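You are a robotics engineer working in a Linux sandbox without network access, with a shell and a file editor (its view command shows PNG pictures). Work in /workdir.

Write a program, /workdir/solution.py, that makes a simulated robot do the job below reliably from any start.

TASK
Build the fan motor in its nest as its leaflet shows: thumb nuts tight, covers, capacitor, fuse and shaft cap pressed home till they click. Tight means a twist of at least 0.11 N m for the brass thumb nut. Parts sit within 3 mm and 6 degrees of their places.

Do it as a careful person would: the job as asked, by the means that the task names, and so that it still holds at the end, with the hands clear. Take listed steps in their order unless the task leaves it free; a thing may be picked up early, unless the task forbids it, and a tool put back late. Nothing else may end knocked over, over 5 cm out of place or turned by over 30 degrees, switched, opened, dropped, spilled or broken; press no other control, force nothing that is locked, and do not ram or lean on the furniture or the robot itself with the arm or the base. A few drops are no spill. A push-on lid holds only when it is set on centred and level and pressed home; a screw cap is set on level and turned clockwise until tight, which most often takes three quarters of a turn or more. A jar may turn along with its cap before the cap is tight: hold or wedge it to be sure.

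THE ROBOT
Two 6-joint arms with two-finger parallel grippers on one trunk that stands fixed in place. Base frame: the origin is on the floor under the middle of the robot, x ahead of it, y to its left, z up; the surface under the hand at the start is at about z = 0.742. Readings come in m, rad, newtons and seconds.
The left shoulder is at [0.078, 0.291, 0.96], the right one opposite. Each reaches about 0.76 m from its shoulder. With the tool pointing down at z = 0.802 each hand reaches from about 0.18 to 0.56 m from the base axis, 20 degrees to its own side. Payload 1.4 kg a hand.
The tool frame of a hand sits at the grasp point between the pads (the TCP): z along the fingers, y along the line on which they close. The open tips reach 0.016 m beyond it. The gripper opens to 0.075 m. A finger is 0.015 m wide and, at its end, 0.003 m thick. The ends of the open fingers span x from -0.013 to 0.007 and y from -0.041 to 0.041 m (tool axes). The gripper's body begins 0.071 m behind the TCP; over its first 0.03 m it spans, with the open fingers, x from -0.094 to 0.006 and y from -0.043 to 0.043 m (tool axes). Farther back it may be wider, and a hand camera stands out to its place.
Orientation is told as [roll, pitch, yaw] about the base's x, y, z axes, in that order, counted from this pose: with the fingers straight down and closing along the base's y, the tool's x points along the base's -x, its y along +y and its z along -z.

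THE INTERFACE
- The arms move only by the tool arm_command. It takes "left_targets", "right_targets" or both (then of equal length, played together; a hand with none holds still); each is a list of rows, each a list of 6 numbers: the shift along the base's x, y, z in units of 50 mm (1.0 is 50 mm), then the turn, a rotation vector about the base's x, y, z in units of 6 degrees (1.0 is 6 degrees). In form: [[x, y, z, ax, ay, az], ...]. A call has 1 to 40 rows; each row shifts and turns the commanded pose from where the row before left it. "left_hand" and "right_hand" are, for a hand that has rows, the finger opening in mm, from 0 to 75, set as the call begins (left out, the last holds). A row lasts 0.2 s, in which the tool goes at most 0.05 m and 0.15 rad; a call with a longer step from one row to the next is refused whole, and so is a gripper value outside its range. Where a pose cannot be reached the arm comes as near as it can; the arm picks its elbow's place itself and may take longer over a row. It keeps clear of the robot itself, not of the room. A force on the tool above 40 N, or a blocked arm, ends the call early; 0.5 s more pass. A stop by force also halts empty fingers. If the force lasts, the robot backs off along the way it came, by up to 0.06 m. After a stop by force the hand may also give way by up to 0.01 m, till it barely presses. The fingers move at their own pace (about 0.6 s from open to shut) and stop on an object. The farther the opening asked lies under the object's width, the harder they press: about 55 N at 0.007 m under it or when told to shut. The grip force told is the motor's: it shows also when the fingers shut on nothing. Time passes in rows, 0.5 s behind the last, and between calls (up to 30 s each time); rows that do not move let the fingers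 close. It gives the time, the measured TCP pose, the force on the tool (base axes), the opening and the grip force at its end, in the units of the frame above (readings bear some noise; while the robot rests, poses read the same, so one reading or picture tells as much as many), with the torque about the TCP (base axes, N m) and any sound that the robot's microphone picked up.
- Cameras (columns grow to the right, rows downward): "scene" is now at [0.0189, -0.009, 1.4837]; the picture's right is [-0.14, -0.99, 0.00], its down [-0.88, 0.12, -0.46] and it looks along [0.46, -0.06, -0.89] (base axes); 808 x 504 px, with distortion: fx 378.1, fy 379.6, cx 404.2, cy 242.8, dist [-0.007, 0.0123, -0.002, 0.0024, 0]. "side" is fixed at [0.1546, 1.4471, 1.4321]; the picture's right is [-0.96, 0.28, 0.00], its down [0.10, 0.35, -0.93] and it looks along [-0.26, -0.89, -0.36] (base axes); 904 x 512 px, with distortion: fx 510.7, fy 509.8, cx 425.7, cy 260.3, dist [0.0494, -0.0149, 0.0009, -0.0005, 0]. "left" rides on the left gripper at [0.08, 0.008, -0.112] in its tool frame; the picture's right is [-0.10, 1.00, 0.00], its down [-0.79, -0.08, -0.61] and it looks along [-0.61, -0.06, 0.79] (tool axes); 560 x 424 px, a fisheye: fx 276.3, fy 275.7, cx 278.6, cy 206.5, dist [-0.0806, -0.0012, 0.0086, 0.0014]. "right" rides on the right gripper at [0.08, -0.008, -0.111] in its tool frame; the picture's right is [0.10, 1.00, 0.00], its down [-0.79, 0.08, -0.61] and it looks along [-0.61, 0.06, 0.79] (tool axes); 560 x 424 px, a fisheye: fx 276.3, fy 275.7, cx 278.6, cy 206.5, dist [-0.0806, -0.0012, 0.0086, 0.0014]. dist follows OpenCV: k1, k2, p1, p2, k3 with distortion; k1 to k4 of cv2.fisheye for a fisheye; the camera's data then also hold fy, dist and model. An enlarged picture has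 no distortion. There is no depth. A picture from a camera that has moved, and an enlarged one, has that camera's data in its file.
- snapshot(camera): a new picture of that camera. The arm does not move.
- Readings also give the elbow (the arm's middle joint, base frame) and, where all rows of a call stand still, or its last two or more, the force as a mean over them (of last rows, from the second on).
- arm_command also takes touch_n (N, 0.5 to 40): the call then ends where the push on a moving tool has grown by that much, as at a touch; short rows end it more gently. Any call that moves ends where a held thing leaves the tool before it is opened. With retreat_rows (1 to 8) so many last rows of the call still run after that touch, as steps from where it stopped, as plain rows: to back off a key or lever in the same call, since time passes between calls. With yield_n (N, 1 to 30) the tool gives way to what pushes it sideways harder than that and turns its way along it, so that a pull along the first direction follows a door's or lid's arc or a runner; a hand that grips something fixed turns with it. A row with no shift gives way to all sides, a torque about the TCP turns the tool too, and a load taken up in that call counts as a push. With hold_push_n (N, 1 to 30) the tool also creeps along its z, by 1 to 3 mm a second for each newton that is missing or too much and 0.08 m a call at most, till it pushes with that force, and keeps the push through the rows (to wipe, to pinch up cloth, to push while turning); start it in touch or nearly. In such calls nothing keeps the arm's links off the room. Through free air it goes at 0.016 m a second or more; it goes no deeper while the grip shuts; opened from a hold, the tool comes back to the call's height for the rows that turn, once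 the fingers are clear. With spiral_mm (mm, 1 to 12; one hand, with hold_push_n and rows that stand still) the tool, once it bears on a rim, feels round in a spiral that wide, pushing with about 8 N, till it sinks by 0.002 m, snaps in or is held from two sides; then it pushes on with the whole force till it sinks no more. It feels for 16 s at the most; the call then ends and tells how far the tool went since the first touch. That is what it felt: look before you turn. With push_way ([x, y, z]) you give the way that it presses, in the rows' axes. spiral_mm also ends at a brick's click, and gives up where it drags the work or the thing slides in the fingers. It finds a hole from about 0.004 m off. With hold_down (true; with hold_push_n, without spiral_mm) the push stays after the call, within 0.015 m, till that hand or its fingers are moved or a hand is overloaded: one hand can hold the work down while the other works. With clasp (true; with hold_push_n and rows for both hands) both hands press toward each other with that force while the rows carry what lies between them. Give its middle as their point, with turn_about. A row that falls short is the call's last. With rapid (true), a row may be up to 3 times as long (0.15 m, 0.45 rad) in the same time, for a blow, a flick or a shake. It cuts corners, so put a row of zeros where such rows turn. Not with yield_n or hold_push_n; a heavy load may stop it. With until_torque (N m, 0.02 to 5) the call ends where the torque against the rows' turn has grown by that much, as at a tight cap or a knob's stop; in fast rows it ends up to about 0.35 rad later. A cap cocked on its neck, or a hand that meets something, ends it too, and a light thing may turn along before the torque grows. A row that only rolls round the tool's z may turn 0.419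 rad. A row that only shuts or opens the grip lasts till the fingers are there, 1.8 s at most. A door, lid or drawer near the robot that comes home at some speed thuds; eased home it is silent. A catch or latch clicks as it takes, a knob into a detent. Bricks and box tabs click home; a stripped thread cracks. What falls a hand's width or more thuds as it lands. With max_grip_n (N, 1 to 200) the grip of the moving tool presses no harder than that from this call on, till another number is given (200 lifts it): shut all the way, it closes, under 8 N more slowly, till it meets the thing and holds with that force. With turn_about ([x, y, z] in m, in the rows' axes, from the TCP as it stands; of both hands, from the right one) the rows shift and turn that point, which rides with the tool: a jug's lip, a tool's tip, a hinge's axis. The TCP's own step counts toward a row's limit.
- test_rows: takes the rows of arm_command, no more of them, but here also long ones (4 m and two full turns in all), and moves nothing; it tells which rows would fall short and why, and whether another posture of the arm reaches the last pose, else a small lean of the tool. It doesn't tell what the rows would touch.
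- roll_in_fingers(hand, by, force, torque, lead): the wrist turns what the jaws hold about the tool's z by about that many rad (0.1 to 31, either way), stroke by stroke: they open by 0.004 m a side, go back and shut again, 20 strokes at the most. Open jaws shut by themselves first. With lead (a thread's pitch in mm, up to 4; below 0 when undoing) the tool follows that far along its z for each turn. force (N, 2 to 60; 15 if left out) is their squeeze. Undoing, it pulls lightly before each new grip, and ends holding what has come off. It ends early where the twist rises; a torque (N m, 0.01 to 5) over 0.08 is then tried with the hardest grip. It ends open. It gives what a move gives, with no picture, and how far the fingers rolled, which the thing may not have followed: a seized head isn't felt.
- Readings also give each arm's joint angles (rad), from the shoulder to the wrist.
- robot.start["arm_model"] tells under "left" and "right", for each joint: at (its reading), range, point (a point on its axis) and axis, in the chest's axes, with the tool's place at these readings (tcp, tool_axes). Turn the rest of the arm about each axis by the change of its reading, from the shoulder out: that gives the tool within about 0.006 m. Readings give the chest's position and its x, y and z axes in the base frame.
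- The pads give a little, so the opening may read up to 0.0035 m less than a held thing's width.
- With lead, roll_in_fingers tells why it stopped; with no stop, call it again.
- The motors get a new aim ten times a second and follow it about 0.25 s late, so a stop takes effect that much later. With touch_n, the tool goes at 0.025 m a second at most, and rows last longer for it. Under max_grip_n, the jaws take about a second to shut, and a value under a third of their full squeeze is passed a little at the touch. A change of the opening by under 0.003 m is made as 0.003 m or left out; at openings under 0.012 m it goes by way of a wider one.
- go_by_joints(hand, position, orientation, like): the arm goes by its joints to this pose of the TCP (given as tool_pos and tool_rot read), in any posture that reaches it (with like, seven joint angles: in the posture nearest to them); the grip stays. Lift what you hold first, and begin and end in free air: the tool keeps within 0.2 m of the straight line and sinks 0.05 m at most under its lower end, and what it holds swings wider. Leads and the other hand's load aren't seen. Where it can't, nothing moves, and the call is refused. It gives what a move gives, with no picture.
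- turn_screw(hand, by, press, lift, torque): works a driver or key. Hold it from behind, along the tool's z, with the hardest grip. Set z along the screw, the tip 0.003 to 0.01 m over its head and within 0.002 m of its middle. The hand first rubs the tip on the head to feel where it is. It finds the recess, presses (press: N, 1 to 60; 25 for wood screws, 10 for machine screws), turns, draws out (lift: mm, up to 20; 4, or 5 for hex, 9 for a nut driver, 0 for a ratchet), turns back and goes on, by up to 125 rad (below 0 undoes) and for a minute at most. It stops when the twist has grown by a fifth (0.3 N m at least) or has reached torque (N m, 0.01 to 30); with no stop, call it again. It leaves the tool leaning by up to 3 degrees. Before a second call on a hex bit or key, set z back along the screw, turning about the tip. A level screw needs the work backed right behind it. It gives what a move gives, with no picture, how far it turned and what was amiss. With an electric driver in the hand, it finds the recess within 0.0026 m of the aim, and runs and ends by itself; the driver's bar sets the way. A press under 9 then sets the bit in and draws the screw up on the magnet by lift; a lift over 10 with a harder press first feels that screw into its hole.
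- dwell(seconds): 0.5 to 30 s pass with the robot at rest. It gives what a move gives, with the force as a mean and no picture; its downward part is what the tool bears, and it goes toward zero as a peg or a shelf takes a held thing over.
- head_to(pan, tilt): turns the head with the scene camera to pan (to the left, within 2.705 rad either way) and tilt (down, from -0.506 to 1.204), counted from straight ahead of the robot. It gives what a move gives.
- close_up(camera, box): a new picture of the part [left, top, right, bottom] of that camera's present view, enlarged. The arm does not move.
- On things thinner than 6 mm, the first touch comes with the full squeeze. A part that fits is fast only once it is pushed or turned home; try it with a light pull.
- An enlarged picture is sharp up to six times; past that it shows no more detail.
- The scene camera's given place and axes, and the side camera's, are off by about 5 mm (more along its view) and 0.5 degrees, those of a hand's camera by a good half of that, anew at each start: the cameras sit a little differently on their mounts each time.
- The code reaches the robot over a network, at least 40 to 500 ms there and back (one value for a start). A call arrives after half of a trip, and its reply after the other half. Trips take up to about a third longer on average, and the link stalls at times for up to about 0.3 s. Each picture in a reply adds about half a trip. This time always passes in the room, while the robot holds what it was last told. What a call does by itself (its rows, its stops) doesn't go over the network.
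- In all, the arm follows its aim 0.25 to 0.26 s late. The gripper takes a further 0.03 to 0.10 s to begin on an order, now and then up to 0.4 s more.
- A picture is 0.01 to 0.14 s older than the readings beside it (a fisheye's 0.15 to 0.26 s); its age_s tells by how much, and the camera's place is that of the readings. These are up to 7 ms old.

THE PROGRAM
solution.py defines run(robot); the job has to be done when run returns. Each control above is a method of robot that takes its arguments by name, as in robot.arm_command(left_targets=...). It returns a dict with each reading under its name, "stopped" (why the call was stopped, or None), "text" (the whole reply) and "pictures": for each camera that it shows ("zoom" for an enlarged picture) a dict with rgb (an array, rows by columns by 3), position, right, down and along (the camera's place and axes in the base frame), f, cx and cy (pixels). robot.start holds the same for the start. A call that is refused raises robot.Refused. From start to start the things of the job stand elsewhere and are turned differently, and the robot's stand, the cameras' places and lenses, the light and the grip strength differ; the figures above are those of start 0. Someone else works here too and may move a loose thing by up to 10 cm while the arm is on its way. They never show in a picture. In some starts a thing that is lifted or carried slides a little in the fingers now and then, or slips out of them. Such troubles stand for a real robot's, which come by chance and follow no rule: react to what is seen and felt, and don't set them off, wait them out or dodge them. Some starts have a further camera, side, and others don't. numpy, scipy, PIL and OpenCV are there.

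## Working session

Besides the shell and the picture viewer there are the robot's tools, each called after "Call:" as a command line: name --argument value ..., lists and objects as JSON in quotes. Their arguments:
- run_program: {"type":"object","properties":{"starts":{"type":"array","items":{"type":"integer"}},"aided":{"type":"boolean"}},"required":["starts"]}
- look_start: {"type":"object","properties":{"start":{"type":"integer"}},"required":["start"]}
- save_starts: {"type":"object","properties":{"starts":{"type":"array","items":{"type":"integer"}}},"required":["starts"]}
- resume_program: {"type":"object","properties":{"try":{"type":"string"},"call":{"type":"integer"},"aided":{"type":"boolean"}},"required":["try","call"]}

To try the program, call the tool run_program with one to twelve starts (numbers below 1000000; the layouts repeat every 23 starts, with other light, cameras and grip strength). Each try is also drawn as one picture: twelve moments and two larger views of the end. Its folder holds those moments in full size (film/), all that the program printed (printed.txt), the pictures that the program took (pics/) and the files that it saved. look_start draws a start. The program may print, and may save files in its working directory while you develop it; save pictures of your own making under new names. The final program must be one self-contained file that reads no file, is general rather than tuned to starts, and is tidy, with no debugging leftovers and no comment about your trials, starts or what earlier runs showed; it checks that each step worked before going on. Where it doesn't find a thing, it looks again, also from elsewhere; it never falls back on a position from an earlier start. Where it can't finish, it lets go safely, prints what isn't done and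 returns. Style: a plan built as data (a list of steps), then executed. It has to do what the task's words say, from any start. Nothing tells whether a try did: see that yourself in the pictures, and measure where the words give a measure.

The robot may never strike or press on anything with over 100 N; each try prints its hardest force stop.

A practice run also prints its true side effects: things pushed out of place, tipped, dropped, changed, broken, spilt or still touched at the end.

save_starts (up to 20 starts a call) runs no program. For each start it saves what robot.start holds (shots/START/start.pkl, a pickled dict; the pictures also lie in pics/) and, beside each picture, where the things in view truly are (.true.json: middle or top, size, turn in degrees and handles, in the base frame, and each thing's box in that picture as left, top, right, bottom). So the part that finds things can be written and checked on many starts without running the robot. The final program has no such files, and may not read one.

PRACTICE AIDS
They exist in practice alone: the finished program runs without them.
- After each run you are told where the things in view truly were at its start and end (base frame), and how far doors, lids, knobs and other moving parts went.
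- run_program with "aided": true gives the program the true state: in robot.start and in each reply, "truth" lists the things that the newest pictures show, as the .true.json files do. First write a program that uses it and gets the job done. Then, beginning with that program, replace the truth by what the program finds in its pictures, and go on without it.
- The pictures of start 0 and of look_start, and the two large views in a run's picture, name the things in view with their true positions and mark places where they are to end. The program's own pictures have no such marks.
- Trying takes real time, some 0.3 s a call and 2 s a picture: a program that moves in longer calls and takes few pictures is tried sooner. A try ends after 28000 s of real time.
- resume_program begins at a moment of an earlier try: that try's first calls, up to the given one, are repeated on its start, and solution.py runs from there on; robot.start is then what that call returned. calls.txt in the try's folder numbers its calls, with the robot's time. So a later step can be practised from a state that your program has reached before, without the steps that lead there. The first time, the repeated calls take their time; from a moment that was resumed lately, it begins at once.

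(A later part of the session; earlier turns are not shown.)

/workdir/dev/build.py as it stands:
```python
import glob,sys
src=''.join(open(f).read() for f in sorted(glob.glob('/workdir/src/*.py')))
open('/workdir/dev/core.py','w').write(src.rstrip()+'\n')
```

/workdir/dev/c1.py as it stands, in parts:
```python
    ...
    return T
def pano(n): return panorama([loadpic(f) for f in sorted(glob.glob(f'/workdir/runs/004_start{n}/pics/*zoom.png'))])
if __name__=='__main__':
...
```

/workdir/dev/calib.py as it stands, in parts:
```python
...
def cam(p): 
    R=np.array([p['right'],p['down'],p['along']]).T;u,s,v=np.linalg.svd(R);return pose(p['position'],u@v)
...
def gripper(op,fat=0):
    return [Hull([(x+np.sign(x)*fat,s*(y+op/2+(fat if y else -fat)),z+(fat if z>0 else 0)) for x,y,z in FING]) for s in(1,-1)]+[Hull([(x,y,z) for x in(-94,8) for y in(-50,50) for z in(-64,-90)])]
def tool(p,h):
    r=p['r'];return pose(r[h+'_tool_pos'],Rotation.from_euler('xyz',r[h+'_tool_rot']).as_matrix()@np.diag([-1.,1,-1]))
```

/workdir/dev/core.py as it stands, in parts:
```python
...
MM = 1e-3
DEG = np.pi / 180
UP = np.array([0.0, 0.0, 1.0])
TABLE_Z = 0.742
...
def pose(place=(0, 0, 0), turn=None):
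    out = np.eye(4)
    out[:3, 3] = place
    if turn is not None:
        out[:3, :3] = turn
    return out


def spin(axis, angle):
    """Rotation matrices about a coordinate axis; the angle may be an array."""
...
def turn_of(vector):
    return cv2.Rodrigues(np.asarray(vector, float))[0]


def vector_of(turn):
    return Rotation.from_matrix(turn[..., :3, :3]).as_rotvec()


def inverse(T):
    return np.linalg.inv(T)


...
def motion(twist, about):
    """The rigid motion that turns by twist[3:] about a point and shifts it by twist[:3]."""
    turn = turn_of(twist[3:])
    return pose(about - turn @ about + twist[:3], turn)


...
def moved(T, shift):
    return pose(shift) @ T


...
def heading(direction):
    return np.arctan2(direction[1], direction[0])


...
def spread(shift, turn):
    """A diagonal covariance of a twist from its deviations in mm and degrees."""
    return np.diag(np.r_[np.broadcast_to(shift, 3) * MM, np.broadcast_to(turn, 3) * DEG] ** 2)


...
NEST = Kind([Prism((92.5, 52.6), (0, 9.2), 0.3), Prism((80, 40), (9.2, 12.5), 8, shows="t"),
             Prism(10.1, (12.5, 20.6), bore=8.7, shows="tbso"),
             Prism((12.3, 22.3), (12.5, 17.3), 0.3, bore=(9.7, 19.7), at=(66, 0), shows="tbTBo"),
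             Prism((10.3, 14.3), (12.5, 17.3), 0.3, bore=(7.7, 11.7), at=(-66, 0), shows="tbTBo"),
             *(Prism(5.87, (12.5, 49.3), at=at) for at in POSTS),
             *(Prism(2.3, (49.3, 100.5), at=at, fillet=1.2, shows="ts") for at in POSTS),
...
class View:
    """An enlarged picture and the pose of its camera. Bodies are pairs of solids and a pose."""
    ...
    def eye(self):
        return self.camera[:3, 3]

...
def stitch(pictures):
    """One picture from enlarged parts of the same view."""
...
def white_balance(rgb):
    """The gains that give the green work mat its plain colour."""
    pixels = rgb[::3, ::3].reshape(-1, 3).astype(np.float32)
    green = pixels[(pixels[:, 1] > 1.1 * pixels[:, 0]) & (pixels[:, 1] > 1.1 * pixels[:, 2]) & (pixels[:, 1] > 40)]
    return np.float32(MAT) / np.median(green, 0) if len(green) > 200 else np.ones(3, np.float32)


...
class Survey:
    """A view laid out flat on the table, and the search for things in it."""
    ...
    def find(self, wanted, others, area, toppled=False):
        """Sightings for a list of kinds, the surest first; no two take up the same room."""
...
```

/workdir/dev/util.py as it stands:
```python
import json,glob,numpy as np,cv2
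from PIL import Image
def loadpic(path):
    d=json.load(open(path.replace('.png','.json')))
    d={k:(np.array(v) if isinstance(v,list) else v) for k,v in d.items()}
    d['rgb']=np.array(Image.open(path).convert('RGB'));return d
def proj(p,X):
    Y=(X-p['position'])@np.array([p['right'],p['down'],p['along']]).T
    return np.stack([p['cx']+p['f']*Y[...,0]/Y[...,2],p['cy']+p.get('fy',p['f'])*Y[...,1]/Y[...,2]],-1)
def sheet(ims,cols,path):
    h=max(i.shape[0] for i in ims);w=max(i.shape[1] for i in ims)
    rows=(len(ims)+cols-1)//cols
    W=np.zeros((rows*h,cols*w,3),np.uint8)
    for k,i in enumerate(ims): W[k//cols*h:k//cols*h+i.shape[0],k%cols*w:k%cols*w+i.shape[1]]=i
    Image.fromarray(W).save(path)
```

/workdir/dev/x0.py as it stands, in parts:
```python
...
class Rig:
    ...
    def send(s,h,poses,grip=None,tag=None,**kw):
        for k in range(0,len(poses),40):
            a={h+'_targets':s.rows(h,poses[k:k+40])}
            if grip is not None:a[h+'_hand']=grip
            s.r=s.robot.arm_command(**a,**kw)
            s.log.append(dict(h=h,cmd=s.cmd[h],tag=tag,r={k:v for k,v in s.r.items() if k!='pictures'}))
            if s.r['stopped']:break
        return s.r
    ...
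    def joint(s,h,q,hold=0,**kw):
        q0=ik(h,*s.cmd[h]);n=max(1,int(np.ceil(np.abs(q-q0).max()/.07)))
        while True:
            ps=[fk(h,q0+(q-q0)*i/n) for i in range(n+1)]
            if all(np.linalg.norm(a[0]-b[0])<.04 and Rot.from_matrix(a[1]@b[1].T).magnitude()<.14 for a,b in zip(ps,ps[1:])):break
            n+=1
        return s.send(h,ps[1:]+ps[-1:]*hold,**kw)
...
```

View /workdir/pics/a.png

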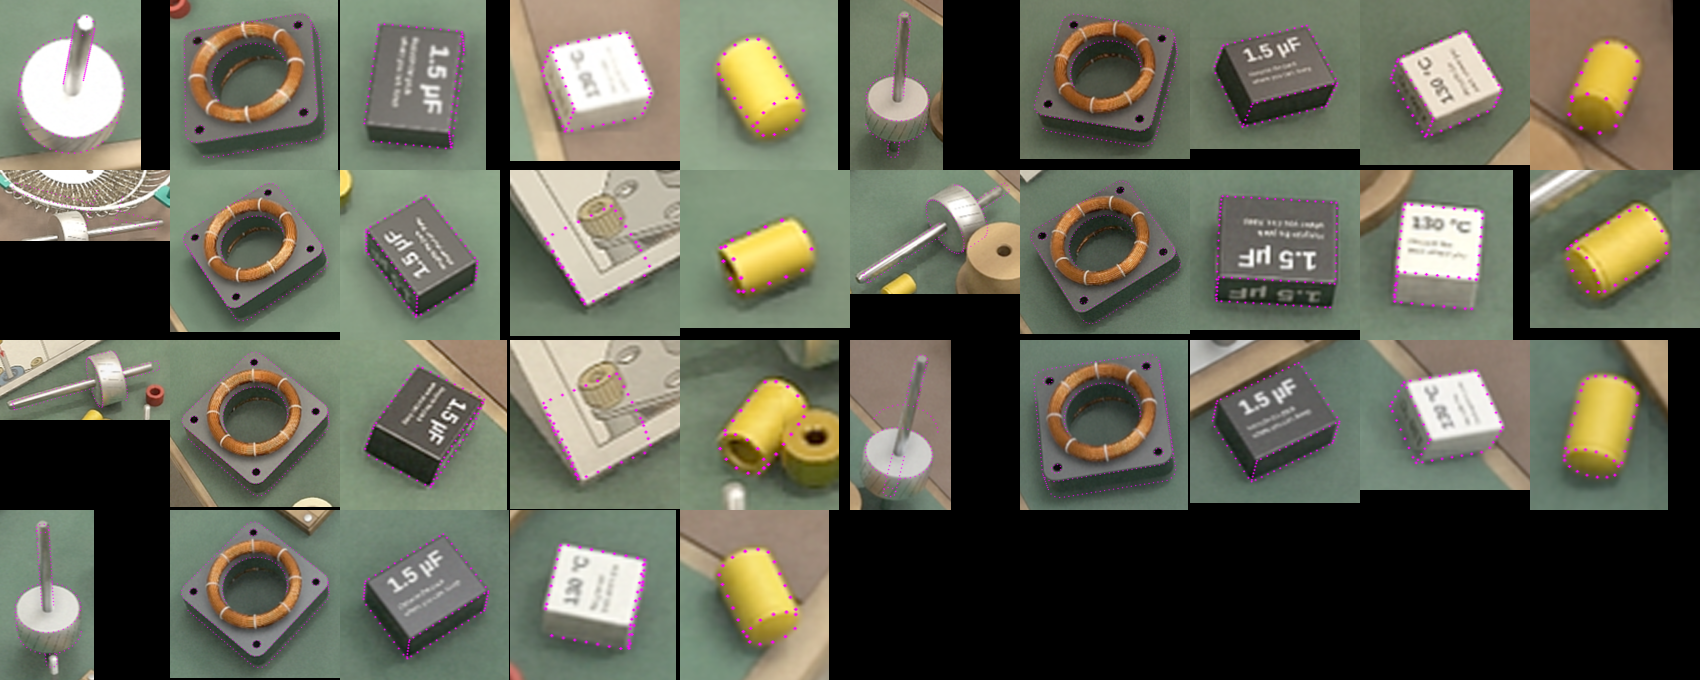

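```bash
cd /workdir && python - <<'E'
import sys;sys.path.insert(0,'dev')
from calib import *
D=pickle.load(open('runs/008_start0/data.pkl','rb'));r=D['log'][3]['r']
print({k:v for k,v in r.items() if k.startswith('right') or k in('time_s','stopped')});print(r['text'][:300])
D=pickle.load(open('runs/007_start0/data.pkl','rb'))
for p in D['pics'][:3]+D['pics'][26:28]:
    h='left' if np.linalg.norm(p['position']-p['r']['left_tool_pos'])<.15 else 'right'
    M=inverse(tool(p,h))@cam(p);print(h,M[:3,3]*1e3,vector_of(M),p['position'],p.get('age_s'))
print([k for k in p])
for n in (0,1,2):
  s=pickle.load(open(f'shots/{n}/start.pkl','rb'))
  for h in('left','right'):
    p=dict(s['pictures'][h],r=s);M=inverse(tool(p,h))@cam(p);print(n,h,M[:3,3]*1e3,vector_of(M),p['f'],p['cx'],p['cy'],np.round(p['dist'],3))
E
grep -n "def \|ranges\|range" dev/x0.py | head -5; python - <<'E'
import pickle
s=pickle.load(open('/workdir/shots/0/start.pkl','rb'));print(s['arm_model']['left']['range'])
E
```

```text
{'stopped': None, 'time_s': 18.3, 'right_tool_pos': [0.3593, 0.0706, 1.0177], 'right_tool_rot': [-1.565, -0.941, 3.137], 'right_ft_force': [0.9, 0.6, -0.9], 'right_torque': [0.01, -0.02, -0.01], 'right_gripper_width': 0.0751, 'right_grasp_force': 0.0, 'right_joint angles': [0.642, 0.213, 0.0, 2.306, -0.942, 0.642, -0.635], 'right_elbow': [0.1211, -0.255, 1.2181], "right joints allow a turn about the tool's z of": [2.618, -1.396]}
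time_s: 18.3
left_tool_pos: [0.1106, 0.5179, 0.9971]
left_tool_rot: [0.004, 0.003, 1.354]
left_ft_force: [-0.2, 0.9, 0.2]
left_torque: [0.02, 0.02, 0.04]
left_gripper_width: 0.0751
left_grasp_force: 0.0
left_joint angles: [-1.342, -0.014, 0.0, 1.772, 1.386, 1.574, 0.01]
left_elbow: [0.0641, 0.3158, 
right [  80.0365   -8.641  -111.8284] [-0.5345 -0.483   1.414 ] [ 0.344  -0.0298  0.9755] 0.24
right [  80.0365   -8.641  -111.8284] [-0.5345 -0.4829  1.414 ] [ 0.344  -0.0298  0.9755] 0.243
right [  80.9216   -7.9913 -111.959 ] [-0.5348 -0.4832  1.4148] [ 0.4381 -0.0787  0.9659] 0.244
left [  80.3245    8.3668 -111.0906] [-0.4966 -0.5457  1.6008] [0.3372 0.2066 0.9261] 0.221
left [  80.3252    8.6671 -110.9915] [-0.4965 -0.5451  1.5999] [0.3372 0.2069 0.926 ] 0.234
['position', 'right', 'down', 'along', 'f', 'cx', 'cy', 'age_s', 'rgb', 'tag', 'r', 'truth']
0 left [  79.9719    8.1925 -111.2986] [-0.4954 -0.5462  1.6017] 276.3 278.6 206.5 [-0.081 -0.001  0.009  0.001]
0 right [  80.1402   -8.5178 -111.709 ] [-0.5327 -0.4825  1.4139] 276.3 278.6 206.5 [-0.081 -0.001  0.009  0.001]
1 left [  80.0504    8.0386 -111.1353] [-0.4964 -0.5473  1.6039] 276.3 278.6 206.5 [-0.081 -0.001  0.009  0.001]
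1 right [  79.7183   -8.3804 -111.7631] [-0.533  -0.4835  1.4164] 276.3 278.6 206.5 [-0.081 -0.001  0.009  0.001]
2 left [  79.7217    7.5572 -111.4244] [-0.498  -0.5465  1.6011] 276.3 278.6 206.5 [-0.081 -0.001  0.009  0.001]
2 right [  80.7465   -7.9789 -111.7854] [-0.536  -0.4827  1.4144] 276.3 278.6 206.5 [-0.081 -0.001  0.009  0.001]
7:def Rx(a):c,s=np.cos(a),np.sin(a);return np.array([[1,0,0],[0,c,-s],[0,s,c]])
8:def Ry(a):c,s=np.cos(a),np.sin(a);return np.array([[c,0,s],[0,1,0],[-s,0,c]])
9:def Rz(a):c,s=np.cos(a),np.sin(a);return np.array([[c,-s,0],[s,c,0],[0,0,1]])
11:def fk(h,q):
18:def ik(h,p,R):
[[-2.58309, 3.01942], [-1.53589, 2.05949], [0.0, 0.0], [0.03491, 3.05433], [-1.53589, 1.53589], [0.03491, 3.10669], [-2.05949, 2.05949]]
```

```bash
cd /workdir && cat > src/40_belief.py <<'E'


# ---------------------------------------------------------------- what is known, and how well

class Belief:
    """One Gaussian over named values: poses (which vary by a twist) and plain vectors."""

    def __init__(self):
        self.values, self.slots, self.cov = {}, {}, np.zeros((0, 0))

    def __getitem__(self, name):
        return self.values[name]

    def set(self, name, value, cov):
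        if name not in self.slots:
            self.slots[name] = len(self.cov) + np.arange(len(cov))
            self.cov = np.pad(self.cov, (0, len(cov)))
        slot = self.slots[name]
        self.cov[slot] = self.cov[:, slot] = 0
        self.cov[np.ix_(slot, slot)] = cov
        self.values[name] = value

    def loosen(self, name, cov, keep=1.0):
        """Adds doubt to a value; a vector may first fade toward zero."""
        slot = self.slots[name]
        if keep != 1.0:
            self.values[name] = self.values[name] * keep
            self.cov[slot] *= keep
            self.cov[:, slot] *= keep
        self.cov[np.ix_(slot, slot)] += cov

    @staticmethod
    def nudged(value, step):
        return value + step if value.ndim == 1 else motion(step, value[:3, 3]) @ value

    def rates(self, names, measure):
        """How the vector that `measure` gives changes with the named values."""
        base = measure()
        rates = np.zeros((len(base), len(self.cov)))
        for name in names:
            value, slot = self.values[name], self.slots[name]
            for k, step in zip(slot, np.eye(len(slot)) * 1e-5):
                self.values[name] = self.nudged(value, step)
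                rates[:, k] = (measure() - base) / 1e-5
            self.values[name] = value
        return rates

    def absorb(self, rates, prior, mean, gain):
        """Takes in a measurement whose information is `gain` and that drew a quantity to `mean`."""
        link = self.cov @ rates.T
        step = link @ np.linalg.solve(prior, mean)
        self.cov -= link @ gain @ np.linalg.solve(np.eye(len(prior)) + prior @ gain, link.T)
        self.cov = (self.cov + self.cov.T) / 2
        for name, slot in self.slots.items():
            self.values[name] = self.nudged(self.values[name], step[slot])
E
cat > src/45_arm.py <<'E'


# ---------------------------------------------------------------- an arm

class Arm:
    """An arm's joints, from the base to the wrist's roll, and its commands."""

    LINKS = [(2, (0.02, 0, 0)), (1, (0, 0, 0.264)), (1, (0.245, 0, 0.06)), (1, (0.074, 0, 0)),
             (2, (0, 0, 0)), (0, (0.1662, 0, -0.044))]
    TOOL = spin(1, np.pi / 2)
    LOW = np.array([-1.9, -1.0, -1.12, -1.53, -1.53, -2.05])
    HIGH = np.array([1.9, 2.0, 1.47, 1.53, 1.53, 2.05])
    MASSES = np.array([0, 1.1, 0.7, 0.5, 0.4, 0.9])
    STIFFNESS = np.array([80, 80, 80, 10, 10, 10.0])
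    FRICTION = np.array([6, 14, -10, 10, 10, 10]) * 1e-3
    SHAKE = np.array([1.5, 1.5, -1.3, -1.3, 1.1, 1.1, -0.9, -0.9, 0.7, 0.7, -0.5, -0.5, 0])

    def __init__(self, robot, side):
        self.robot, self.side = robot, side
        self.sign = 1 if side == "left" else -1
        self.base = np.array([0.06, 0.3 * self.sign, 0.9604])
        self.rest = np.array([1.35 * self.sign, -0.03, 0.21, 1.39, 0, 0])
        self.read(robot.start)
        self.aim, self.sent, self.trim = self.q, self.reading, np.zeros(6)

    def read(self, reply):
        turn = Rotation.from_euler("xyz", reply[self.side + "_tool_rot"]).as_matrix() @ np.diag([-1.0, 1, -1])
        self.reading = pose(reply[self.side + "_tool_pos"], turn)
        self.q = self.solve(self.reading)
        self.wrench = np.r_[reply[self.side + "_ft_force"], reply[self.side + "_torque"]]
        self.width, self.squeeze = reply[self.side + "_gripper_width"], reply[self.side + "_grasp_force"]
        self.reply = reply

    def chain(self, q):
        """The places and axes of the joints, the TCP's place last, and the tool's pose."""
        turn, places, axes = np.eye(3), [np.broadcast_to(self.base, q.shape[:-1] + (3,))], []
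        for k, (axis, link) in enumerate(self.LINKS):
            turn = turn @ spin(axis, q[..., k])
            axes.append(turn[..., axis])
            places.append(places[-1] + turn @ link)
        tool = np.broadcast_to(np.eye(4), q.shape[:-1] + (4, 4)).copy()
        tool[..., :3, :3], tool[..., :3, 3] = turn @ self.TOOL, places[-1]
        return np.stack(places, -2), np.stack(axes, -2), tool

    def tool(self, q):
        return self.chain(q)[2]

    def solve(self, tool):
        """The joints for tool poses; the elbow comes out straight where they are out of reach."""
        turn = tool[..., :3, :3] @ self.TOOL.T
        wrist = tool[..., :3, 3] - turn @ self.LINKS[5][1] - self.base
        yaw = np.arctan2(wrist[..., 1], wrist[..., 0])
        turn = spin(2, -yaw) @ turn
        pitch = np.arctan2(-turn[..., 2, 0], turn[..., 0, 0])
        out = np.hypot(wrist[..., 0], wrist[..., 1]) - 0.02 - 0.074 * np.cos(pitch)
        up = wrist[..., 2] + 0.074 * np.sin(pitch)
        upper, fore = 0.264, np.hypot(0.245, 0.06)
        bend = np.arccos(np.clip((out ** 2 + up ** 2 - upper ** 2 - fore ** 2) / (2 * upper * fore), -1, 1))
        shoulder = np.arctan2(out, up) - np.arctan2(fore * np.sin(bend), upper + fore * np.cos(bend))
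        elbow = bend - np.arctan2(0.245, 0.06)
        return np.stack([yaw, shoulder, elbow, pitch - shoulder - elbow, np.arcsin(np.clip(turn[..., 1, 0], -1, 1)),
                         np.arctan2(-turn[..., 1, 2], turn[..., 1, 1])], -1)

    def slack(self, q):
        """How far the joints are from their nearest limit."""
        return np.minimum(q - self.LOW, self.HIGH - q).min(-1)

    def jacobian(self, q):
        places, axes, _ = self.chain(q)
        return np.c_[np.cross(axes, places[-1] - places[:-1]), axes].T

    def weight(self, q):
        """The torque that the arm's own weight puts on each joint."""
        places, axes, _ = self.chain(q)
        centres = (places[:-1] + places[1:]) / 2
        return np.array([axes[k] @ np.cross(self.MASSES[k:] @ (centres[k:] - places[k]), -9.81 * UP) for k in range(6)])

    def rows(self, aims):
        """Rows of arm_command through these joint aims, with more put in where a step is too long."""
        rows = []
        for aim in aims:
            for count in itertools.count(1):
                poses = np.r_[[self.sent], self.tool(np.linspace(self.aim, aim, count + 1)[1:])]
                shifts = np.diff(poses[:, :3, 3], axis=0)
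                turns = vector_of(poses[1:, :3, :3] @ poses[:-1, :3, :3].transpose(0, 2, 1))
                if np.linalg.norm(shifts, axis=1).max() < 0.047 and np.linalg.norm(turns, axis=1).max() < 0.145:
                    break
            rows += np.c_[shifts / 0.05, turns / (6 * DEG)].tolist()
            self.aim, self.sent = aim, poses[-1]
        return rows

    def follow(self, path, opening=None, **options):
        """Runs through joint places, a row each at least; returns why it was stopped, if it was."""
        rows = self.rows([q + self.trim for q in path])
        if opening is not None:
            options[self.side + "_hand"] = float(np.clip(opening / MM, 0, 75))
        for k in range(0, len(rows), 40):
            self.read(self.robot.arm_command(**{self.side + "_targets": rows[k:k + 40]}, **options))
            if self.reply["stopped"]:
                self.aim = self.q - self.jacobian(self.q).T @ self.wrench / self.STIFFNESS
                self.sent = self.tool(self.aim)
                return self.reply["stopped"]
        return None

    def shaken(self, q):
        """Fading shakes about a place, which leave the joints in the middle of their friction."""
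        return list(q + np.outer(self.SHAKE, self.FRICTION))
E
python dev/build.py
cat > dev/xc.py <<'E'
"""experiment glue"""
import sys;sys.path.insert(0,'/workdir/dev')
from core import *
import pickle
np.set_printoptions(precision=4,suppress=True,linewidth=170)
DOWN=np.diag([-1.,1,-1])
def ori(yaw,pitch): return spin(2,yaw)@spin(1,-pitch)@DOWN
def cam(p):
    R=np.array([p['right'],p['down'],p['along']]).T;u,s,v=np.linalg.svd(R);return pose(p['position'],u@v)
def zoom(robot,c,u,v,z):
    W,H=(808,504) if c=='scene' else (560,424)
    w,hh=W/z/2,H/z/2;u=np.clip(u,w,W-w);v=np.clip(v,hh,H-hh)
    return dict(robot.close_up(camera=c,box=[float(x) for x in(u-w,v-hh,u+w,v+hh)])['pictures']['zoom'])
E
cat > solution.py <<'E'
import sys;sys.path.insert(0,'/workdir/dev')
from xc import *
def run(robot):
    A={h:Arm(robot,h) for h in('left','right')};P=[];L=[]
    def pic(a,u,v,z,tag):
        p=zoom(robot,a.side,u,v,z);p.update(tag=tag,h=a.side,q=a.q,r={k:v for k,v in a.reply.items() if k!='pictures'},aim=a.aim);P.append(p)
    for a in A.values():
        a.follow([a.rest]+a.shaken(a.rest));a.trim+=a.rest-a.q;L.append(('trim',a.side,a.trim.copy()));pic(a,279,235,3,'fingers')
    tiles=[zoom(robot,'scene',u,v,3) for u in(272,536) for v in(185,348)]
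    p=stitch(tiles);V=View(p,cam(p));S=Survey(V,white_balance(p['rgb']));N=S.find([NEST],[],S.seen)[0].pose
    rng=np.random.default_rng(1)
    try:
      for a in A.values():
        rad=heading(N[:3,3]-a.base);n=0;qs=[]
        for _ in range(3000):
            R=ori(rad+rng.uniform(-1.2,1.2),rng.uniform(-.2,.6));ax=R@[-.61,0,.79]
            z=TABLE_Z+rng.uniform(.165,.2);t=(z-TABLE_Z)/-ax[2]
            if t>.26:continue
            pos=N[:3,3]-ax*t+np.r_[rng.uniform(-.03,.03,2),0];q=a.solve(pose(pos,R))
            if a.slack(q)>.15 and a.chain(q)[0][4][0]>.12 and pos[0]>.26 and np.linalg.norm(pos[:2]-N[:2,3])<.2:qs.append(q)
            if len(qs)==9:break
        qs.sort(key=lambda q:q[5]);L.append(('n',a.side,len(qs)))
        for i,q in enumerate(qs):
            T0,T1=a.tool(a.aim),a.tool(q);mid=(a.aim+q)/2;Tm=a.tool(mid);Tm[2,3]=max(Tm[2,3],.93);qm=a.solve(Tm)
            a.follow([qm if a.slack(qm)>0 else mid,q]+a.shaken(q));L.append(('settle',a.side,q,a.q,a.trim.copy()));pic(a,279,180,2,('shaken',i))
            if i%4==1:
                for s in(1,-1):
                    a.follow([q+s*np.array([.04,-.03,-.03,-.05,.05,.05]),q+s*np.array([.04,-.03,-.03,-.05,.05,.05]),q,q,q]);L.append(('band',a.side,q,a.q,s));pic(a,279,180,2,('from',i,s))
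            if i%4==2:
                Tu=moved(T1,UP*.02);qu=a.solve(Tu)
                if a.slack(qu)<.05:continue
                line=lambda n:a.solve(np.array([moved(Tu,-UP*.02*(k+1)/n) for k in range(n)]))
                sg=np.sign(q-qu)*np.abs(a.FRICTION);pairs=lambda n,amp:np.outer(np.resize([1,1,-1,-1],n)*amp,a.FRICTION)
                V_={'plain':list(line(6)),'ff':list(line(6)+sg),'ff.7':list(line(6)+.7*sg),'d1':list(line(12)+pairs(12,1.)),'d1e':list(line(12)+pairs(12,1.))+list(q+np.outer([.8,.8,-.6,-.6,0],a.FRICTION)),
                    'd.8':list(line(12)+pairs(12,.8))+[q],'f1.3':list(line(10)+np.outer(np.resize([1.3,-1.3],10),a.FRICTION))+[q],'f1.8':list(line(10)+np.outer(np.resize([1.8,-1.8],10),a.FRICTION))+list(q+np.outer([1.4,-1,0],a.FRICTION))}
                for k,path in V_.items():
                    a.follow(a.shaken(qu));q0=a.q;a.follow(path);L.append(('desc',a.side,k,a.tool(q0)[:3,3]-Tu[:3,3],a.reading[:3,3]-T1[:3,3],a.q-q))
        Tm=a.tool(a.aim);qm=(a.aim+a.rest)/2;Tm=a.tool(qm);Tm[2,3]=max(Tm[2,3],.95);a.follow([a.solve(Tm),a.rest])
    finally:
        pickle.dump(dict(pics=P,log=L,tiles=tiles,N=N),open('data.pkl','wb'))
E
cat > dev/mock0.py <<'E'
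import sys,os;sys.path.insert(0,'/workdir/dev')
from c1 import *
import runpy
class Mock:
    class Refused(Exception):pass
    def __init__(s,n):
        s.start=pickle.load(open(f'/workdir/shots/{n}/start.pkl','rb'));s.A={h:Arm(s,h) for h in('left','right')};s.cmd={h:a.reading for h,a in s.A.items()};s.n=0;s.rows=0;s.k=0;s.minz=9
        s.tiles=[loadpic(f) for f in sorted(glob.glob(f'/workdir/runs/004_start{n}/pics/*zoom.png'))]
    def rep(s):
        r=dict(s.start);s.n+=1
        for h,T in s.cmd.items():
            r[h+'_tool_pos']=list(T[:3,3]);r[h+'_tool_rot']=list(Rotation.from_matrix(T[:3,:3]@np.diag([-1.,1,-1])).as_euler('xyz'))
        return r
    def close_up(s,camera,box):
        s.k+=camera=='scene';return dict(s.rep(),pictures={'zoom':s.tiles[s.k%4]})
    def arm_command(s,**k):
        for h,a in s.A.items():
            for row in k.get(h+'_targets',[]):
                row=np.array(row);s.rows+=1
                assert np.linalg.norm(row[:3])<=1 and np.linalg.norm(row[3:])*np.radians(6)<=.15,('long',row)
                T=s.cmd[h];s.cmd[h]=T=pose(T[:3,3]+row[:3]*.05,turn_of(row[3:]*np.radians(6))@T[:3,:3]);s.minz=min(s.minz,T[2,3])
                if a.slack(a.solve(T))<0:print('limit',h,a.solve(T))
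        return s.rep()
os.makedirs('/tmp/mock',exist_ok=True);os.chdir('/tmp/mock')
for n in sys.argv[1:]:
    m=Mock(int(n));runpy.run_path('/workdir/solution.py')['run'](m);print('ok',n,m.n,'calls',m.rows,'rows',m.minz)
E
python dev/mock0.py 0 2 5 9
```

```text
ok 0 126 calls 1200 rows 0.8951665884075433
ok 2 126 calls 1195 rows 0.9001110288551368
ok 5 104 calls 967 rows 0.8913637726038386
ok 9 126 calls 1196 rows 0.9005621703307084
```

Call:
run_program --starts '[1,11,12,19]'

```text
start 1: the program ran to its end; ended at 200 s after 68 calls; force stops 0; side effects: none; picture: runs/009_start1/film.png
truly, at the start (base frame, m): stator middle [0.46, -0.099, 0.763], turned -90.0 degrees; rotor middle [0.549, -0.159, 0.809], turned 103.0 degrees; front motor shield middle [0.44, -0.493, 0.756], turned -91.0 degrees; bronze bush middle [0.639, -0.15, 0.752], turned -9.0 degrees; felt ring middle [0.353, -0.089, 0.75], turned 30.0 degrees; red spacer middle [0.408, -0.177, 0.748], turned 99.0 degrees; bronze bush middle [0.363, -0.143, 0.752], turned 163.0 degrees; felt ring middle [0.309, -0.17, 0.75], turned 104.0 degrees; red spacer middle [0.333, -0.331, 0.748], turned 177.0 degrees; brass thumb nut middle [0.302, -0.061, 0.749], turned -167.0 degrees; brass thumb nut middle [0.401, -0.326, 0.749], turned 125.0 degrees; brass thumb nut middle [0.287, -0.279, 0.749], turned 118.0 degrees; brass thumb nut middle [0.633, -0.482, 0.749], turned -5.0 degrees; black bearing cover middle [0.366, -0.256, 0.754], turned -30.0 degrees; blue bearing cover middle [0.584, -0.386, 0.754], turned -119.0 degrees; black capacitor middle [0.323, -0.446, 0.751], turned 88.0 degrees
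truly, at the end (base frame, m): stator middle [0.46, -0.099, 0.763], turned -90.0 degrees; rotor middle [0.549, -0.159, 0.809], turned 103.0 degrees; front motor shield middle [0.44, -0.493, 0.756], turned -91.0 degrees; bronze bush middle [0.639, -0.15, 0.752], turned -9.0 degrees; felt ring middle [0.353, -0.089, 0.75], turned 30.0 degrees; red spacer middle [0.408, -0.177, 0.748], turned 99.0 degrees; bronze bush middle [0.363, -0.143, 0.752], turned 163.0 degrees; felt ring middle [0.309, -0.17, 0.75], turned 104.0 degrees; red spacer middle [0.333, -0.331, 0.748], turned 177.0 degrees; brass thumb nut middle [0.302, -0.061, 0.749], turned -167.0 degrees; brass thumb nut middle [0.401, -0.326, 0.749], turned 125.0 degrees; brass thumb nut middle [0.287, -0.279, 0.749], turned 118.0 degrees; brass thumb nut middle [0.633, -0.482, 0.749], turned -5.0 degrees; black bearing cover middle [0.366, -0.256, 0.754], turned -30.0 degrees; blue bearing cover middle [0.584, -0.386, 0.754], turned -119.0 degrees; black capacitor middle [0.323, -0.446, 0.751], turned 88.0 degrees

start 11: the program ran to its end; ended at 314 s after 126 calls; force stops 0; side effects: none; picture: runs/009_start11/film.png
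truly, at the start (base frame, m): stator middle [0.46, 0.251, 0.763], turned -90.0 degrees; rotor middle [0.53, -0.242, 0.764], turned 166.0 degrees; front motor shield middle [0.455, -0.126, 0.756], turned -83.0 degrees; bronze bush middle [0.627, 0.172, 0.752], turned -173.0 degrees; felt ring middle [0.329, 0.1, 0.75], turned -54.0 degrees; red spacer middle [0.381, 0.271, 0.748], turned -121.0 degrees; bronze bush middle [0.326, -0.084, 0.752], turned 142.0 degrees; felt ring middle [0.329, 0.194, 0.75], turned 92.0 degrees; red spacer middle [0.34, 0.034, 0.748], turned 138.0 degrees; brass thumb nut middle [0.377, -0.157, 0.749], turned -131.0 degrees; brass thumb nut middle [0.416, 0.033, 0.749], turned 175.0 degrees; brass thumb nut middle [0.486, -0.053, 0.749], turned -30.0 degrees; brass thumb nut middle [0.501, -0.224, 0.749], turned 32.0 degrees; black bearing cover middle [0.392, 0.167, 0.754], turned 14.0 degrees; blue bearing cover middle [0.623, 0.01, 0.754], turned 157.0 degrees; black capacitor middle [0.334, -0.033, 0.751], turned -21.0 degrees
truly, at the end (base frame, m): stator middle [0.46, 0.251, 0.763], turned -90.0 degrees; rotor middle [0.53, -0.242, 0.764], turned 166.0 degrees; front motor shield middle [0.455, -0.126, 0.756], turned -83.0 degrees; bronze bush middle [0.627, 0.172, 0.752], turned -173.0 degrees; felt ring middle [0.329, 0.1, 0.75], turned -54.0 degrees; red spacer middle [0.381, 0.271, 0.748], turned -121.0 degrees; bronze bush middle [0.326, -0.084, 0.752], turned 142.0 degrees; felt ring middle [0.329, 0.194, 0.75], turned 92.0 degrees; red spacer middle [0.34, 0.034, 0.748], turned 138.0 degrees; brass thumb nut middle [0.377, -0.157, 0.749], turned -131.0 degrees; brass thumb nut middle [0.416, 0.033, 0.749], turned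 175.0 degrees; brass thumb nut middle [0.486, -0.053, 0.749], turned -30.0 degrees; brass thumb nut middle [0.501, -0.224, 0.749], turned 32.0 degrees; black bearing cover middle [0.392, 0.167, 0.754], turned 14.0 degrees; blue bearing cover middle [0.623, 0.01, 0.754], turned 157.0 degrees; black capacitor middle [0.334, -0.033, 0.751], turned -21.0 degrees

start 12: the program ran to its end; ended at 330 s after 126 calls; force stops 0; side effects: none; picture: runs/009_start12/film.png
truly, at the start (base frame, m): stator middle [0.446, 0.083, 0.763], turned 127.0 degrees; rotor middle [0.76, -0.158, 0.809], turned 172.0 degrees; front motor shield middle [0.636, -0.243, 0.756], turned -61.0 degrees; bronze bush middle [0.259, -0.015, 0.752], turned 141.0 degrees; felt ring middle [0.411, -0.194, 0.75], turned 9.0 degrees; red spacer middle [0.52, -0.308, 0.748], turned 19.0 degrees; bronze bush middle [0.59, 0.044, 0.752], turned -90.0 degrees; felt ring middle [0.38, 0.02, 0.75], turned 107.0 degrees; red spacer middle [0.48, -0.229, 0.748], turned -151.0 degrees; brass thumb nut middle [0.551, 0.076, 0.749], turned 86.0 degrees; brass thumb nut middle [0.787, -0.155, 0.749], turned -166.0 degrees; brass thumb nut middle [0.632, -0.007, 0.749], turned -35.0 degrees; brass thumb nut middle [0.528, -0.186, 0.749], turned -69.0 degrees; black bearing cover middle [0.473, -0.144, 0.754], turned -1.0 degrees; blue bearing cover middle [0.614, -0.357, 0.754], turned 28.0 degrees; black capacitor middle [0.383, -0.122, 0.751], turned 19.0 degrees
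truly, at the end (base frame, m): stator middle [0.446, 0.083, 0.763], turned 127.0 degrees; rotor middle [0.76, -0.158, 0.809], turned 172.0 degrees; front motor shield middle [0.636, -0.243, 0.756], turned -61.0 degrees; bronze bush middle [0.259, -0.015, 0.752], turned 141.0 degrees; felt ring middle [0.411, -0.194, 0.75], turned 9.0 degrees; red spacer middle [0.52, -0.308, 0.748], turned 19.0 degrees; bronze bush middle [0.59, 0.044, 0.752], turned -90.0 degrees; felt ring middle [0.38, 0.02, 0.75], turned 107.0 degrees; red spacer middle [0.48, -0.229, 0.748], turned -151.0 degrees; brass thumb nut middle [0.551, 0.076, 0.749], turned 86.0 degrees; brass thumb nut middle [0.787, -0.155, 0.749], turned -166.0 degrees; brass thumb nut middle [0.632, -0.007, 0.749], turned -35.0 degrees; brass thumb nut middle [0.528, -0.186, 0.749], turned -69.0 degrees; black bearing cover middle [0.473, -0.144, 0.754], turned -1.0 degrees; blue bearing cover middle [0.614, -0.357, 0.754], turned 28.0 degrees; black capacitor middle [0.383, -0.122, 0.751], turned 19.0 degrees

start 19: the program ran to its end; ended at 280 s after 110 calls; force stops 0; side effects: none; picture: runs/009_start19/film.png
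truly, at the start (base frame, m): stator middle [0.453, 0.304, 0.763], turned 54.0 degrees; rotor middle [0.778, 0.018, 0.809], turned 125.0 degrees; front motor shield middle [0.648, 0.024, 0.756], turned -55.0 degrees; bronze bush middle [0.431, 0.214, 0.752], turned -35.0 degrees; felt ring middle [0.281, 0.205, 0.75], turned 135.0 degrees; red spacer middle [0.682, 0.176, 0.748], turned -28.0 degrees; bronze bush middle [0.431, 0.047, 0.752], turned -85.0 degrees; felt ring middle [0.369, 0.245, 0.75], turned -98.0 degrees; red spacer middle [0.403, 0.003, 0.748], turned 124.0 degrees; brass thumb nut middle [0.638, 0.206, 0.749], turned -12.0 degrees; brass thumb nut middle [0.664, -0.142, 0.749], turned -113.0 degrees; brass thumb nut middle [0.612, -0.136, 0.749], turned 41.0 degrees; brass thumb nut middle [0.435, -0.018, 0.749], turned -52.0 degrees; black bearing cover middle [0.303, 0.134, 0.754], turned -169.0 degrees; blue bearing cover middle [0.459, 0.107, 0.754], turned -2.0 degrees; black capacitor middle [0.545, -0.008, 0.751], turned 151.0 degrees
truly, at the end (base frame, m): stator middle [0.453, 0.304, 0.763], turned 54.0 degrees; rotor middle [0.778, 0.018, 0.809], turned 125.0 degrees; front motor shield middle [0.648, 0.024, 0.756], turned -55.0 degrees; bronze bush middle [0.431, 0.214, 0.752], turned -35.0 degrees; felt ring middle [0.281, 0.205, 0.75], turned 135.0 degrees; red spacer middle [0.682, 0.176, 0.748], turned -28.0 degrees; bronze bush middle [0.431, 0.047, 0.752], turned -85.0 degrees; felt ring middle [0.369, 0.245, 0.75], turned -98.0 degrees; red spacer middle [0.403, 0.003, 0.748], turned 124.0 degrees; brass thumb nut middle [0.638, 0.206, 0.749], turned -12.0 degrees; brass thumb nut middle [0.664, -0.142, 0.749], turned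 -113.0 degrees; brass thumb nut middle [0.612, -0.136, 0.749], turned 41.0 degrees; brass thumb nut middle [0.435, -0.018, 0.749], turned -52.0 degrees; black bearing cover middle [0.303, 0.134, 0.754], turned -169.0 degrees; blue bearing cover middle [0.459, 0.107, 0.754], turned -2.0 degrees; black capacitor middle [0.545, -0.008, 0.751], turned 151.0 degrees
```

```bash
cd /workdir && cat > dev/e1.py <<'E'
from c1 import *
from collections import defaultdict
DS=defaultdict(list)
for n in(1,11,12,19):
    D=pickle.load(open(f'/workdir/runs/009_start{n}/data.pkl','rb'));L=D['log']
    A={h:Arm(type('r',(),dict(start=D['pics'][0]['r'])),h) for h in('left','right')}
    print(n,D['N'][:2,3],np.degrees(heading(D['N'][:3,0])).round(1),[(l[1],(l[2]*1e3).round()) for l in L if l[0]=='trim'],[l[2] for l in L if l[0]=='n'])
    for h,a in A.items():
        e=np.array([l[3]-l[2] for l in L if l[0]=='settle' and l[1]==h])*1e3
        if not len(e):continue
        ep=np.array([a.tool(l[3])[:3,3]-a.tool(l[2])[:3,3] for l in L if l[0]=='settle' and l[1]==h])*1e3
        b=np.array([(l[3]-l[2])*l[4] for l in L if l[0]=='band' and l[1]==h])*1e3
        print('  ',h,'settle mean',e.mean(0).round(1),'sd',e.std(0).round(1),'mm',ep.mean(0).round(1),ep.std(0).round(1),'band',b.mean(0).round(1))
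    for l in L:
        if l[0]=='desc':DS[l[2]].append(np.r_[l[4]-l[3]]*1e3)
for k,v in DS.items():v=np.array(v);print(k,len(v),'mean',v.mean(0).round(1),'lateral rms %.2f max %.2f'%(np.sqrt((v[:,:2]**2).sum(1).mean()),np.hypot(*v[:,:2].T).max()),'z sd %.2f'%v[:,2].std())
E
python dev/e1.py
```

```text
1 [ 0.4908 -0.2905] -90.4 [('left', array([ 1., -1.,  0.,  1., -4.,  0.])), ('right', array([ 0., -1., -3., -2.,  2., -1.]))] [0, 9]
   right settle mean [ 1.3  0.5  0.3 -3.1  1.6  2.1] sd [0.9 1.9 3.2 3.1 1.2 2.2] mm [ 0.6  0.7 -0.3] [0.5 0.3 0.7] band [  4.1 -12.7 -10.4  -6.1   5.1   5.7]
11 [0.4859 0.0686] -89.7 [('left', array([-4.,  1., -2., -3., -2., -5.])), ('right', array([-2.,  4., -8.,  1.,  2., -1.]))] [9, 9]
   left settle mean [-5.5  3.5  1.5 -4.4 -2.2 -8.6] sd [1.6 3.7 4.  4.2 2.  3. ] mm [-0.8 -2.6 -1.6] [0.4 0.8 1.2] band [ 3.9 -9.7 -8.2 -5.8  7.4  4.8]
   right settle mean [ -4.    6.3 -12.6   5.9   2.9  -3.7] sd [1.9 4.  5.8 5.4 3.2 2.7] mm [ 2.  -0.2  0.5] [0.5 0.9 1.7] band [  4.8  -8.1 -10.8  -6.6   5.5   6.2]
12 [ 0.5521 -0.0615] -44.5 [('left', array([ 2., -3., -2., -1., -0., -1.])), ('right', array([ 0., -3., -1., -1.,  0.,  5.]))] [9, 9]
   left settle mean [ 3.  -0.9  7.  -6.8 -1.7  1.7] sd [2.  4.9 7.6 5.2 1.6 3. ] mm [ 0.8  0.8 -1.3] [0.6 0.9 2.7] band [  7.  -11.3   0.4 -12.5   5.8   8.1]
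   right settle mean [ 1.9 -2.4  3.  -2.7 -0.2  8.2] sd [1.7 4.5 7.2 5.7 1.5 2.8] mm [-0.3  0.9  0.2] [0.5 0.8 1.7] band [  3.7 -14.1  -3.2 -10.1   4.8   4.9]
19 [0.5448 0.1337] -45.1 [('left', array([-3.,  0., -4.,  1.,  2., -2.])), ('right', array([-2., -3., -3.,  0.,  2., -1.]))] [9, 9]
   left settle mean [-0.7  2.  -1.   0.5  0.3 -0.8] sd [1.2 3.9 5.6 3.  2.7 2.3] mm [-0.  -0.2 -0.5] [0.9 0.4 0.6] band [  5.5 -12.1  -8.3  -8.5   5.2   4. ]
   right settle mean [-0.6 -0.7  5.  -6.4  3.5 -1.6] sd [1.1 3.1 8.1 5.4 2.6 1.3] mm [ 0.3  0.5 -0.9] [0.6 0.6 1.6] band [  3.5 -13.8  -1.6  -8.    8.4   6. ]
plain 13 mean [ 0.5 -0.2  2.1] lateral rms 1.39 max 2.83 z sd 3.92
ff 13 mean [ 0.3 -0.   0.4] lateral rms 1.45 max 2.40 z sd 2.09
ff.7 13 mean [ 0.4 -0.2 -0.1] lateral rms 1.53 max 3.18 z sd 1.43
d1 13 mean [ 0.  -1.8  0.6] lateral rms 2.50 max 3.74 z sd 2.09
d1e 13 mean [ 0.4 -0.  -0.2] lateral rms 1.24 max 2.85 z sd 2.21
d.8 13 mean [ 0.4 -0.1  0. ] lateral rms 1.11 max 2.77 z sd 2.43
f1.3 13 mean [ 0.4 -0.5  1.9] lateral rms 1.27 max 2.15 z sd 1.57
f1.8 13 mean [ 1.  -0.   0.8] lateral rms 1.75 max 3.61 z sd 2.14
```

```bash
cd /workdir && python - <<'E'
import sys;sys.path.insert(0,'dev')
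from x0 import *
from collections import Counter
for run in('005_start0','006_start0','007_start7'):
    D=pickle.load(open(f'runs/{run}/data.pkl','rb'));print(run,len(D['log']),Counter(str(l['tag'])[:8] for l in D['log']).most_common(8))
D=pickle.load(open(f'runs/006_start0/data.pkl','rb'))
L=D['log']
print([l['tag'] for l in L[:40]])
E
```

```text
005_start0 98 [('None', 28), ("('f', 0,", 11), ("('f', 1,", 11), ("('f', 2,", 11), ("('f', 3,", 11), ("('f', 4,", 11), ("('f', 5,", 11), ('dwell', 3)]Traceback (most recent call last):
  File "<stdin>", line 5, in <module>
FileNotFoundError: [Errno 2] No such file or directory: 'runs/006_start0/data.pkl'
```

```bash
cd /workdir && cat > dev/e2.py <<'E'
from c1 import *
FIN=lambda op:gripper(op,3)
out={}
for n in(1,11,12,19):
    D=pickle.load(open(f'/workdir/runs/009_start{n}/data.pkl','rb'));N=D['N']
    for h in('left','right'):
        P=[p for p in D['pics'] if p['h']==h and p['tag']!='fingers']
        if not P:continue
        a=Arm(type('r',(),dict(start=P[0]['r'])),h);M=inverse(a.reading)@cam(P[0]);R=[]
        for p in P:
            Tt=a.tool(p['q']);V=View(p,Tt@M);oth=[(FIN(75),Tt)];best=None
            for rz in(0,-.05,.05):
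                T1=motion(np.r_[0,0,0,V.camera[:3,2]*rz],N[:3,3])@N
                f=V.fit([(NEST.solids,T1)],oth,N[:3,3],spread(12,3),.03)
                if best is None or f.support>best[0]:best=(f.support,f.motion@T1,f)
                if f.support>.75:break
            f=V.fit([(NEST.solids,best[1])],oth,N[:3,3],spread(30,10));T=f.motion@best[1]
            true=N@inverse(T)@Tt
            R.append(dict(tag=p['tag'],q=p['q'],tool=true,sup=f.support,gain=f.gain,M=M,N=N,aim=p['aim']))
        out[n,h]=R
        print(n,h,'sup',np.round([r['sup'] for r in R],2))
        e=np.array([np.r_[(r['tool']-a.tool(r['q']))[:3,3]*1e3,vector_of(r['tool']@inverse(a.tool(r['q'])))/DEG] for r in R]);print('   mean',e.mean(0).round(1),'sd',e.std(0).round(1))
pickle.dump(out,open('/workdir/dev/e2.pkl','wb'))
E
python dev/e2.py
```

```text
1 right sup [0.83 0.83 0.83 0.84 0.84 0.88 0.88 0.87 0.87 0.87 0.84 0.85 0.86]
   mean [-3.2 -3.2  3.1  1.1 -3.   4.7] sd [1.1 2.4 1.  0.7 0.3 0.1]
11 left sup [0.89 0.86 0.87 0.86 0.87 0.86 0.86 0.89 0.9  0.88 0.84 0.88 0.89]
   mean [-2.9 -1.5  1.8 -0.5 -1.2  0.3] sd [1.  1.  1.3 0.2 0.2 0.1]
11 right sup [0.87 0.88 0.88 0.87 0.88 0.88 0.87 0.84 0.84 0.82 0.84 0.85 0.88]
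   mean [-3.1  1.1  2.7  0.9  0.9 -0.1] sd [0.6 1.1 1.6 0.2 0.3 0.1]
12 left sup [0.85 0.87 0.85 0.88 0.85 0.88 0.85 0.83 0.87 0.85 0.85 0.87 0.88]
   mean [ 7.  19.6 -7.2  3.6  5.4  2.7] sd [7.  4.2 2.  0.6 0.7 0.2]
12 right sup [0.85 0.84 0.83 0.83 0.86 0.81 0.87 0.86 0.86 0.84 0.81 0.81 0.81]
   mean [ 7.8  8.8  2.7 -0.3 -3.1  0.6] sd [0.7 0.9 1.7 0.3 0.4 0.1]
19 left sup [0.84 0.82 0.82 0.83 0.82 0.75 0.76 0.81 0.82 0.81 0.82 0.84 0.86]
   mean [ -2.2 -14.8  -0.4  -3.7  -1.1   2.9] sd [0.9 0.9 1.5 0.4 0.4 0.2]
19 right sup [0.79 0.82 0.82 0.83 0.8  0.82 0.83 0.85 0.83 0.84 0.81 0.81 0.85]
   mean [  1.7 -20.8  -5.2  -2.1   3.6   4.4] sd [0.8 1.7 0.8 0.3 0.2 0.1]
```

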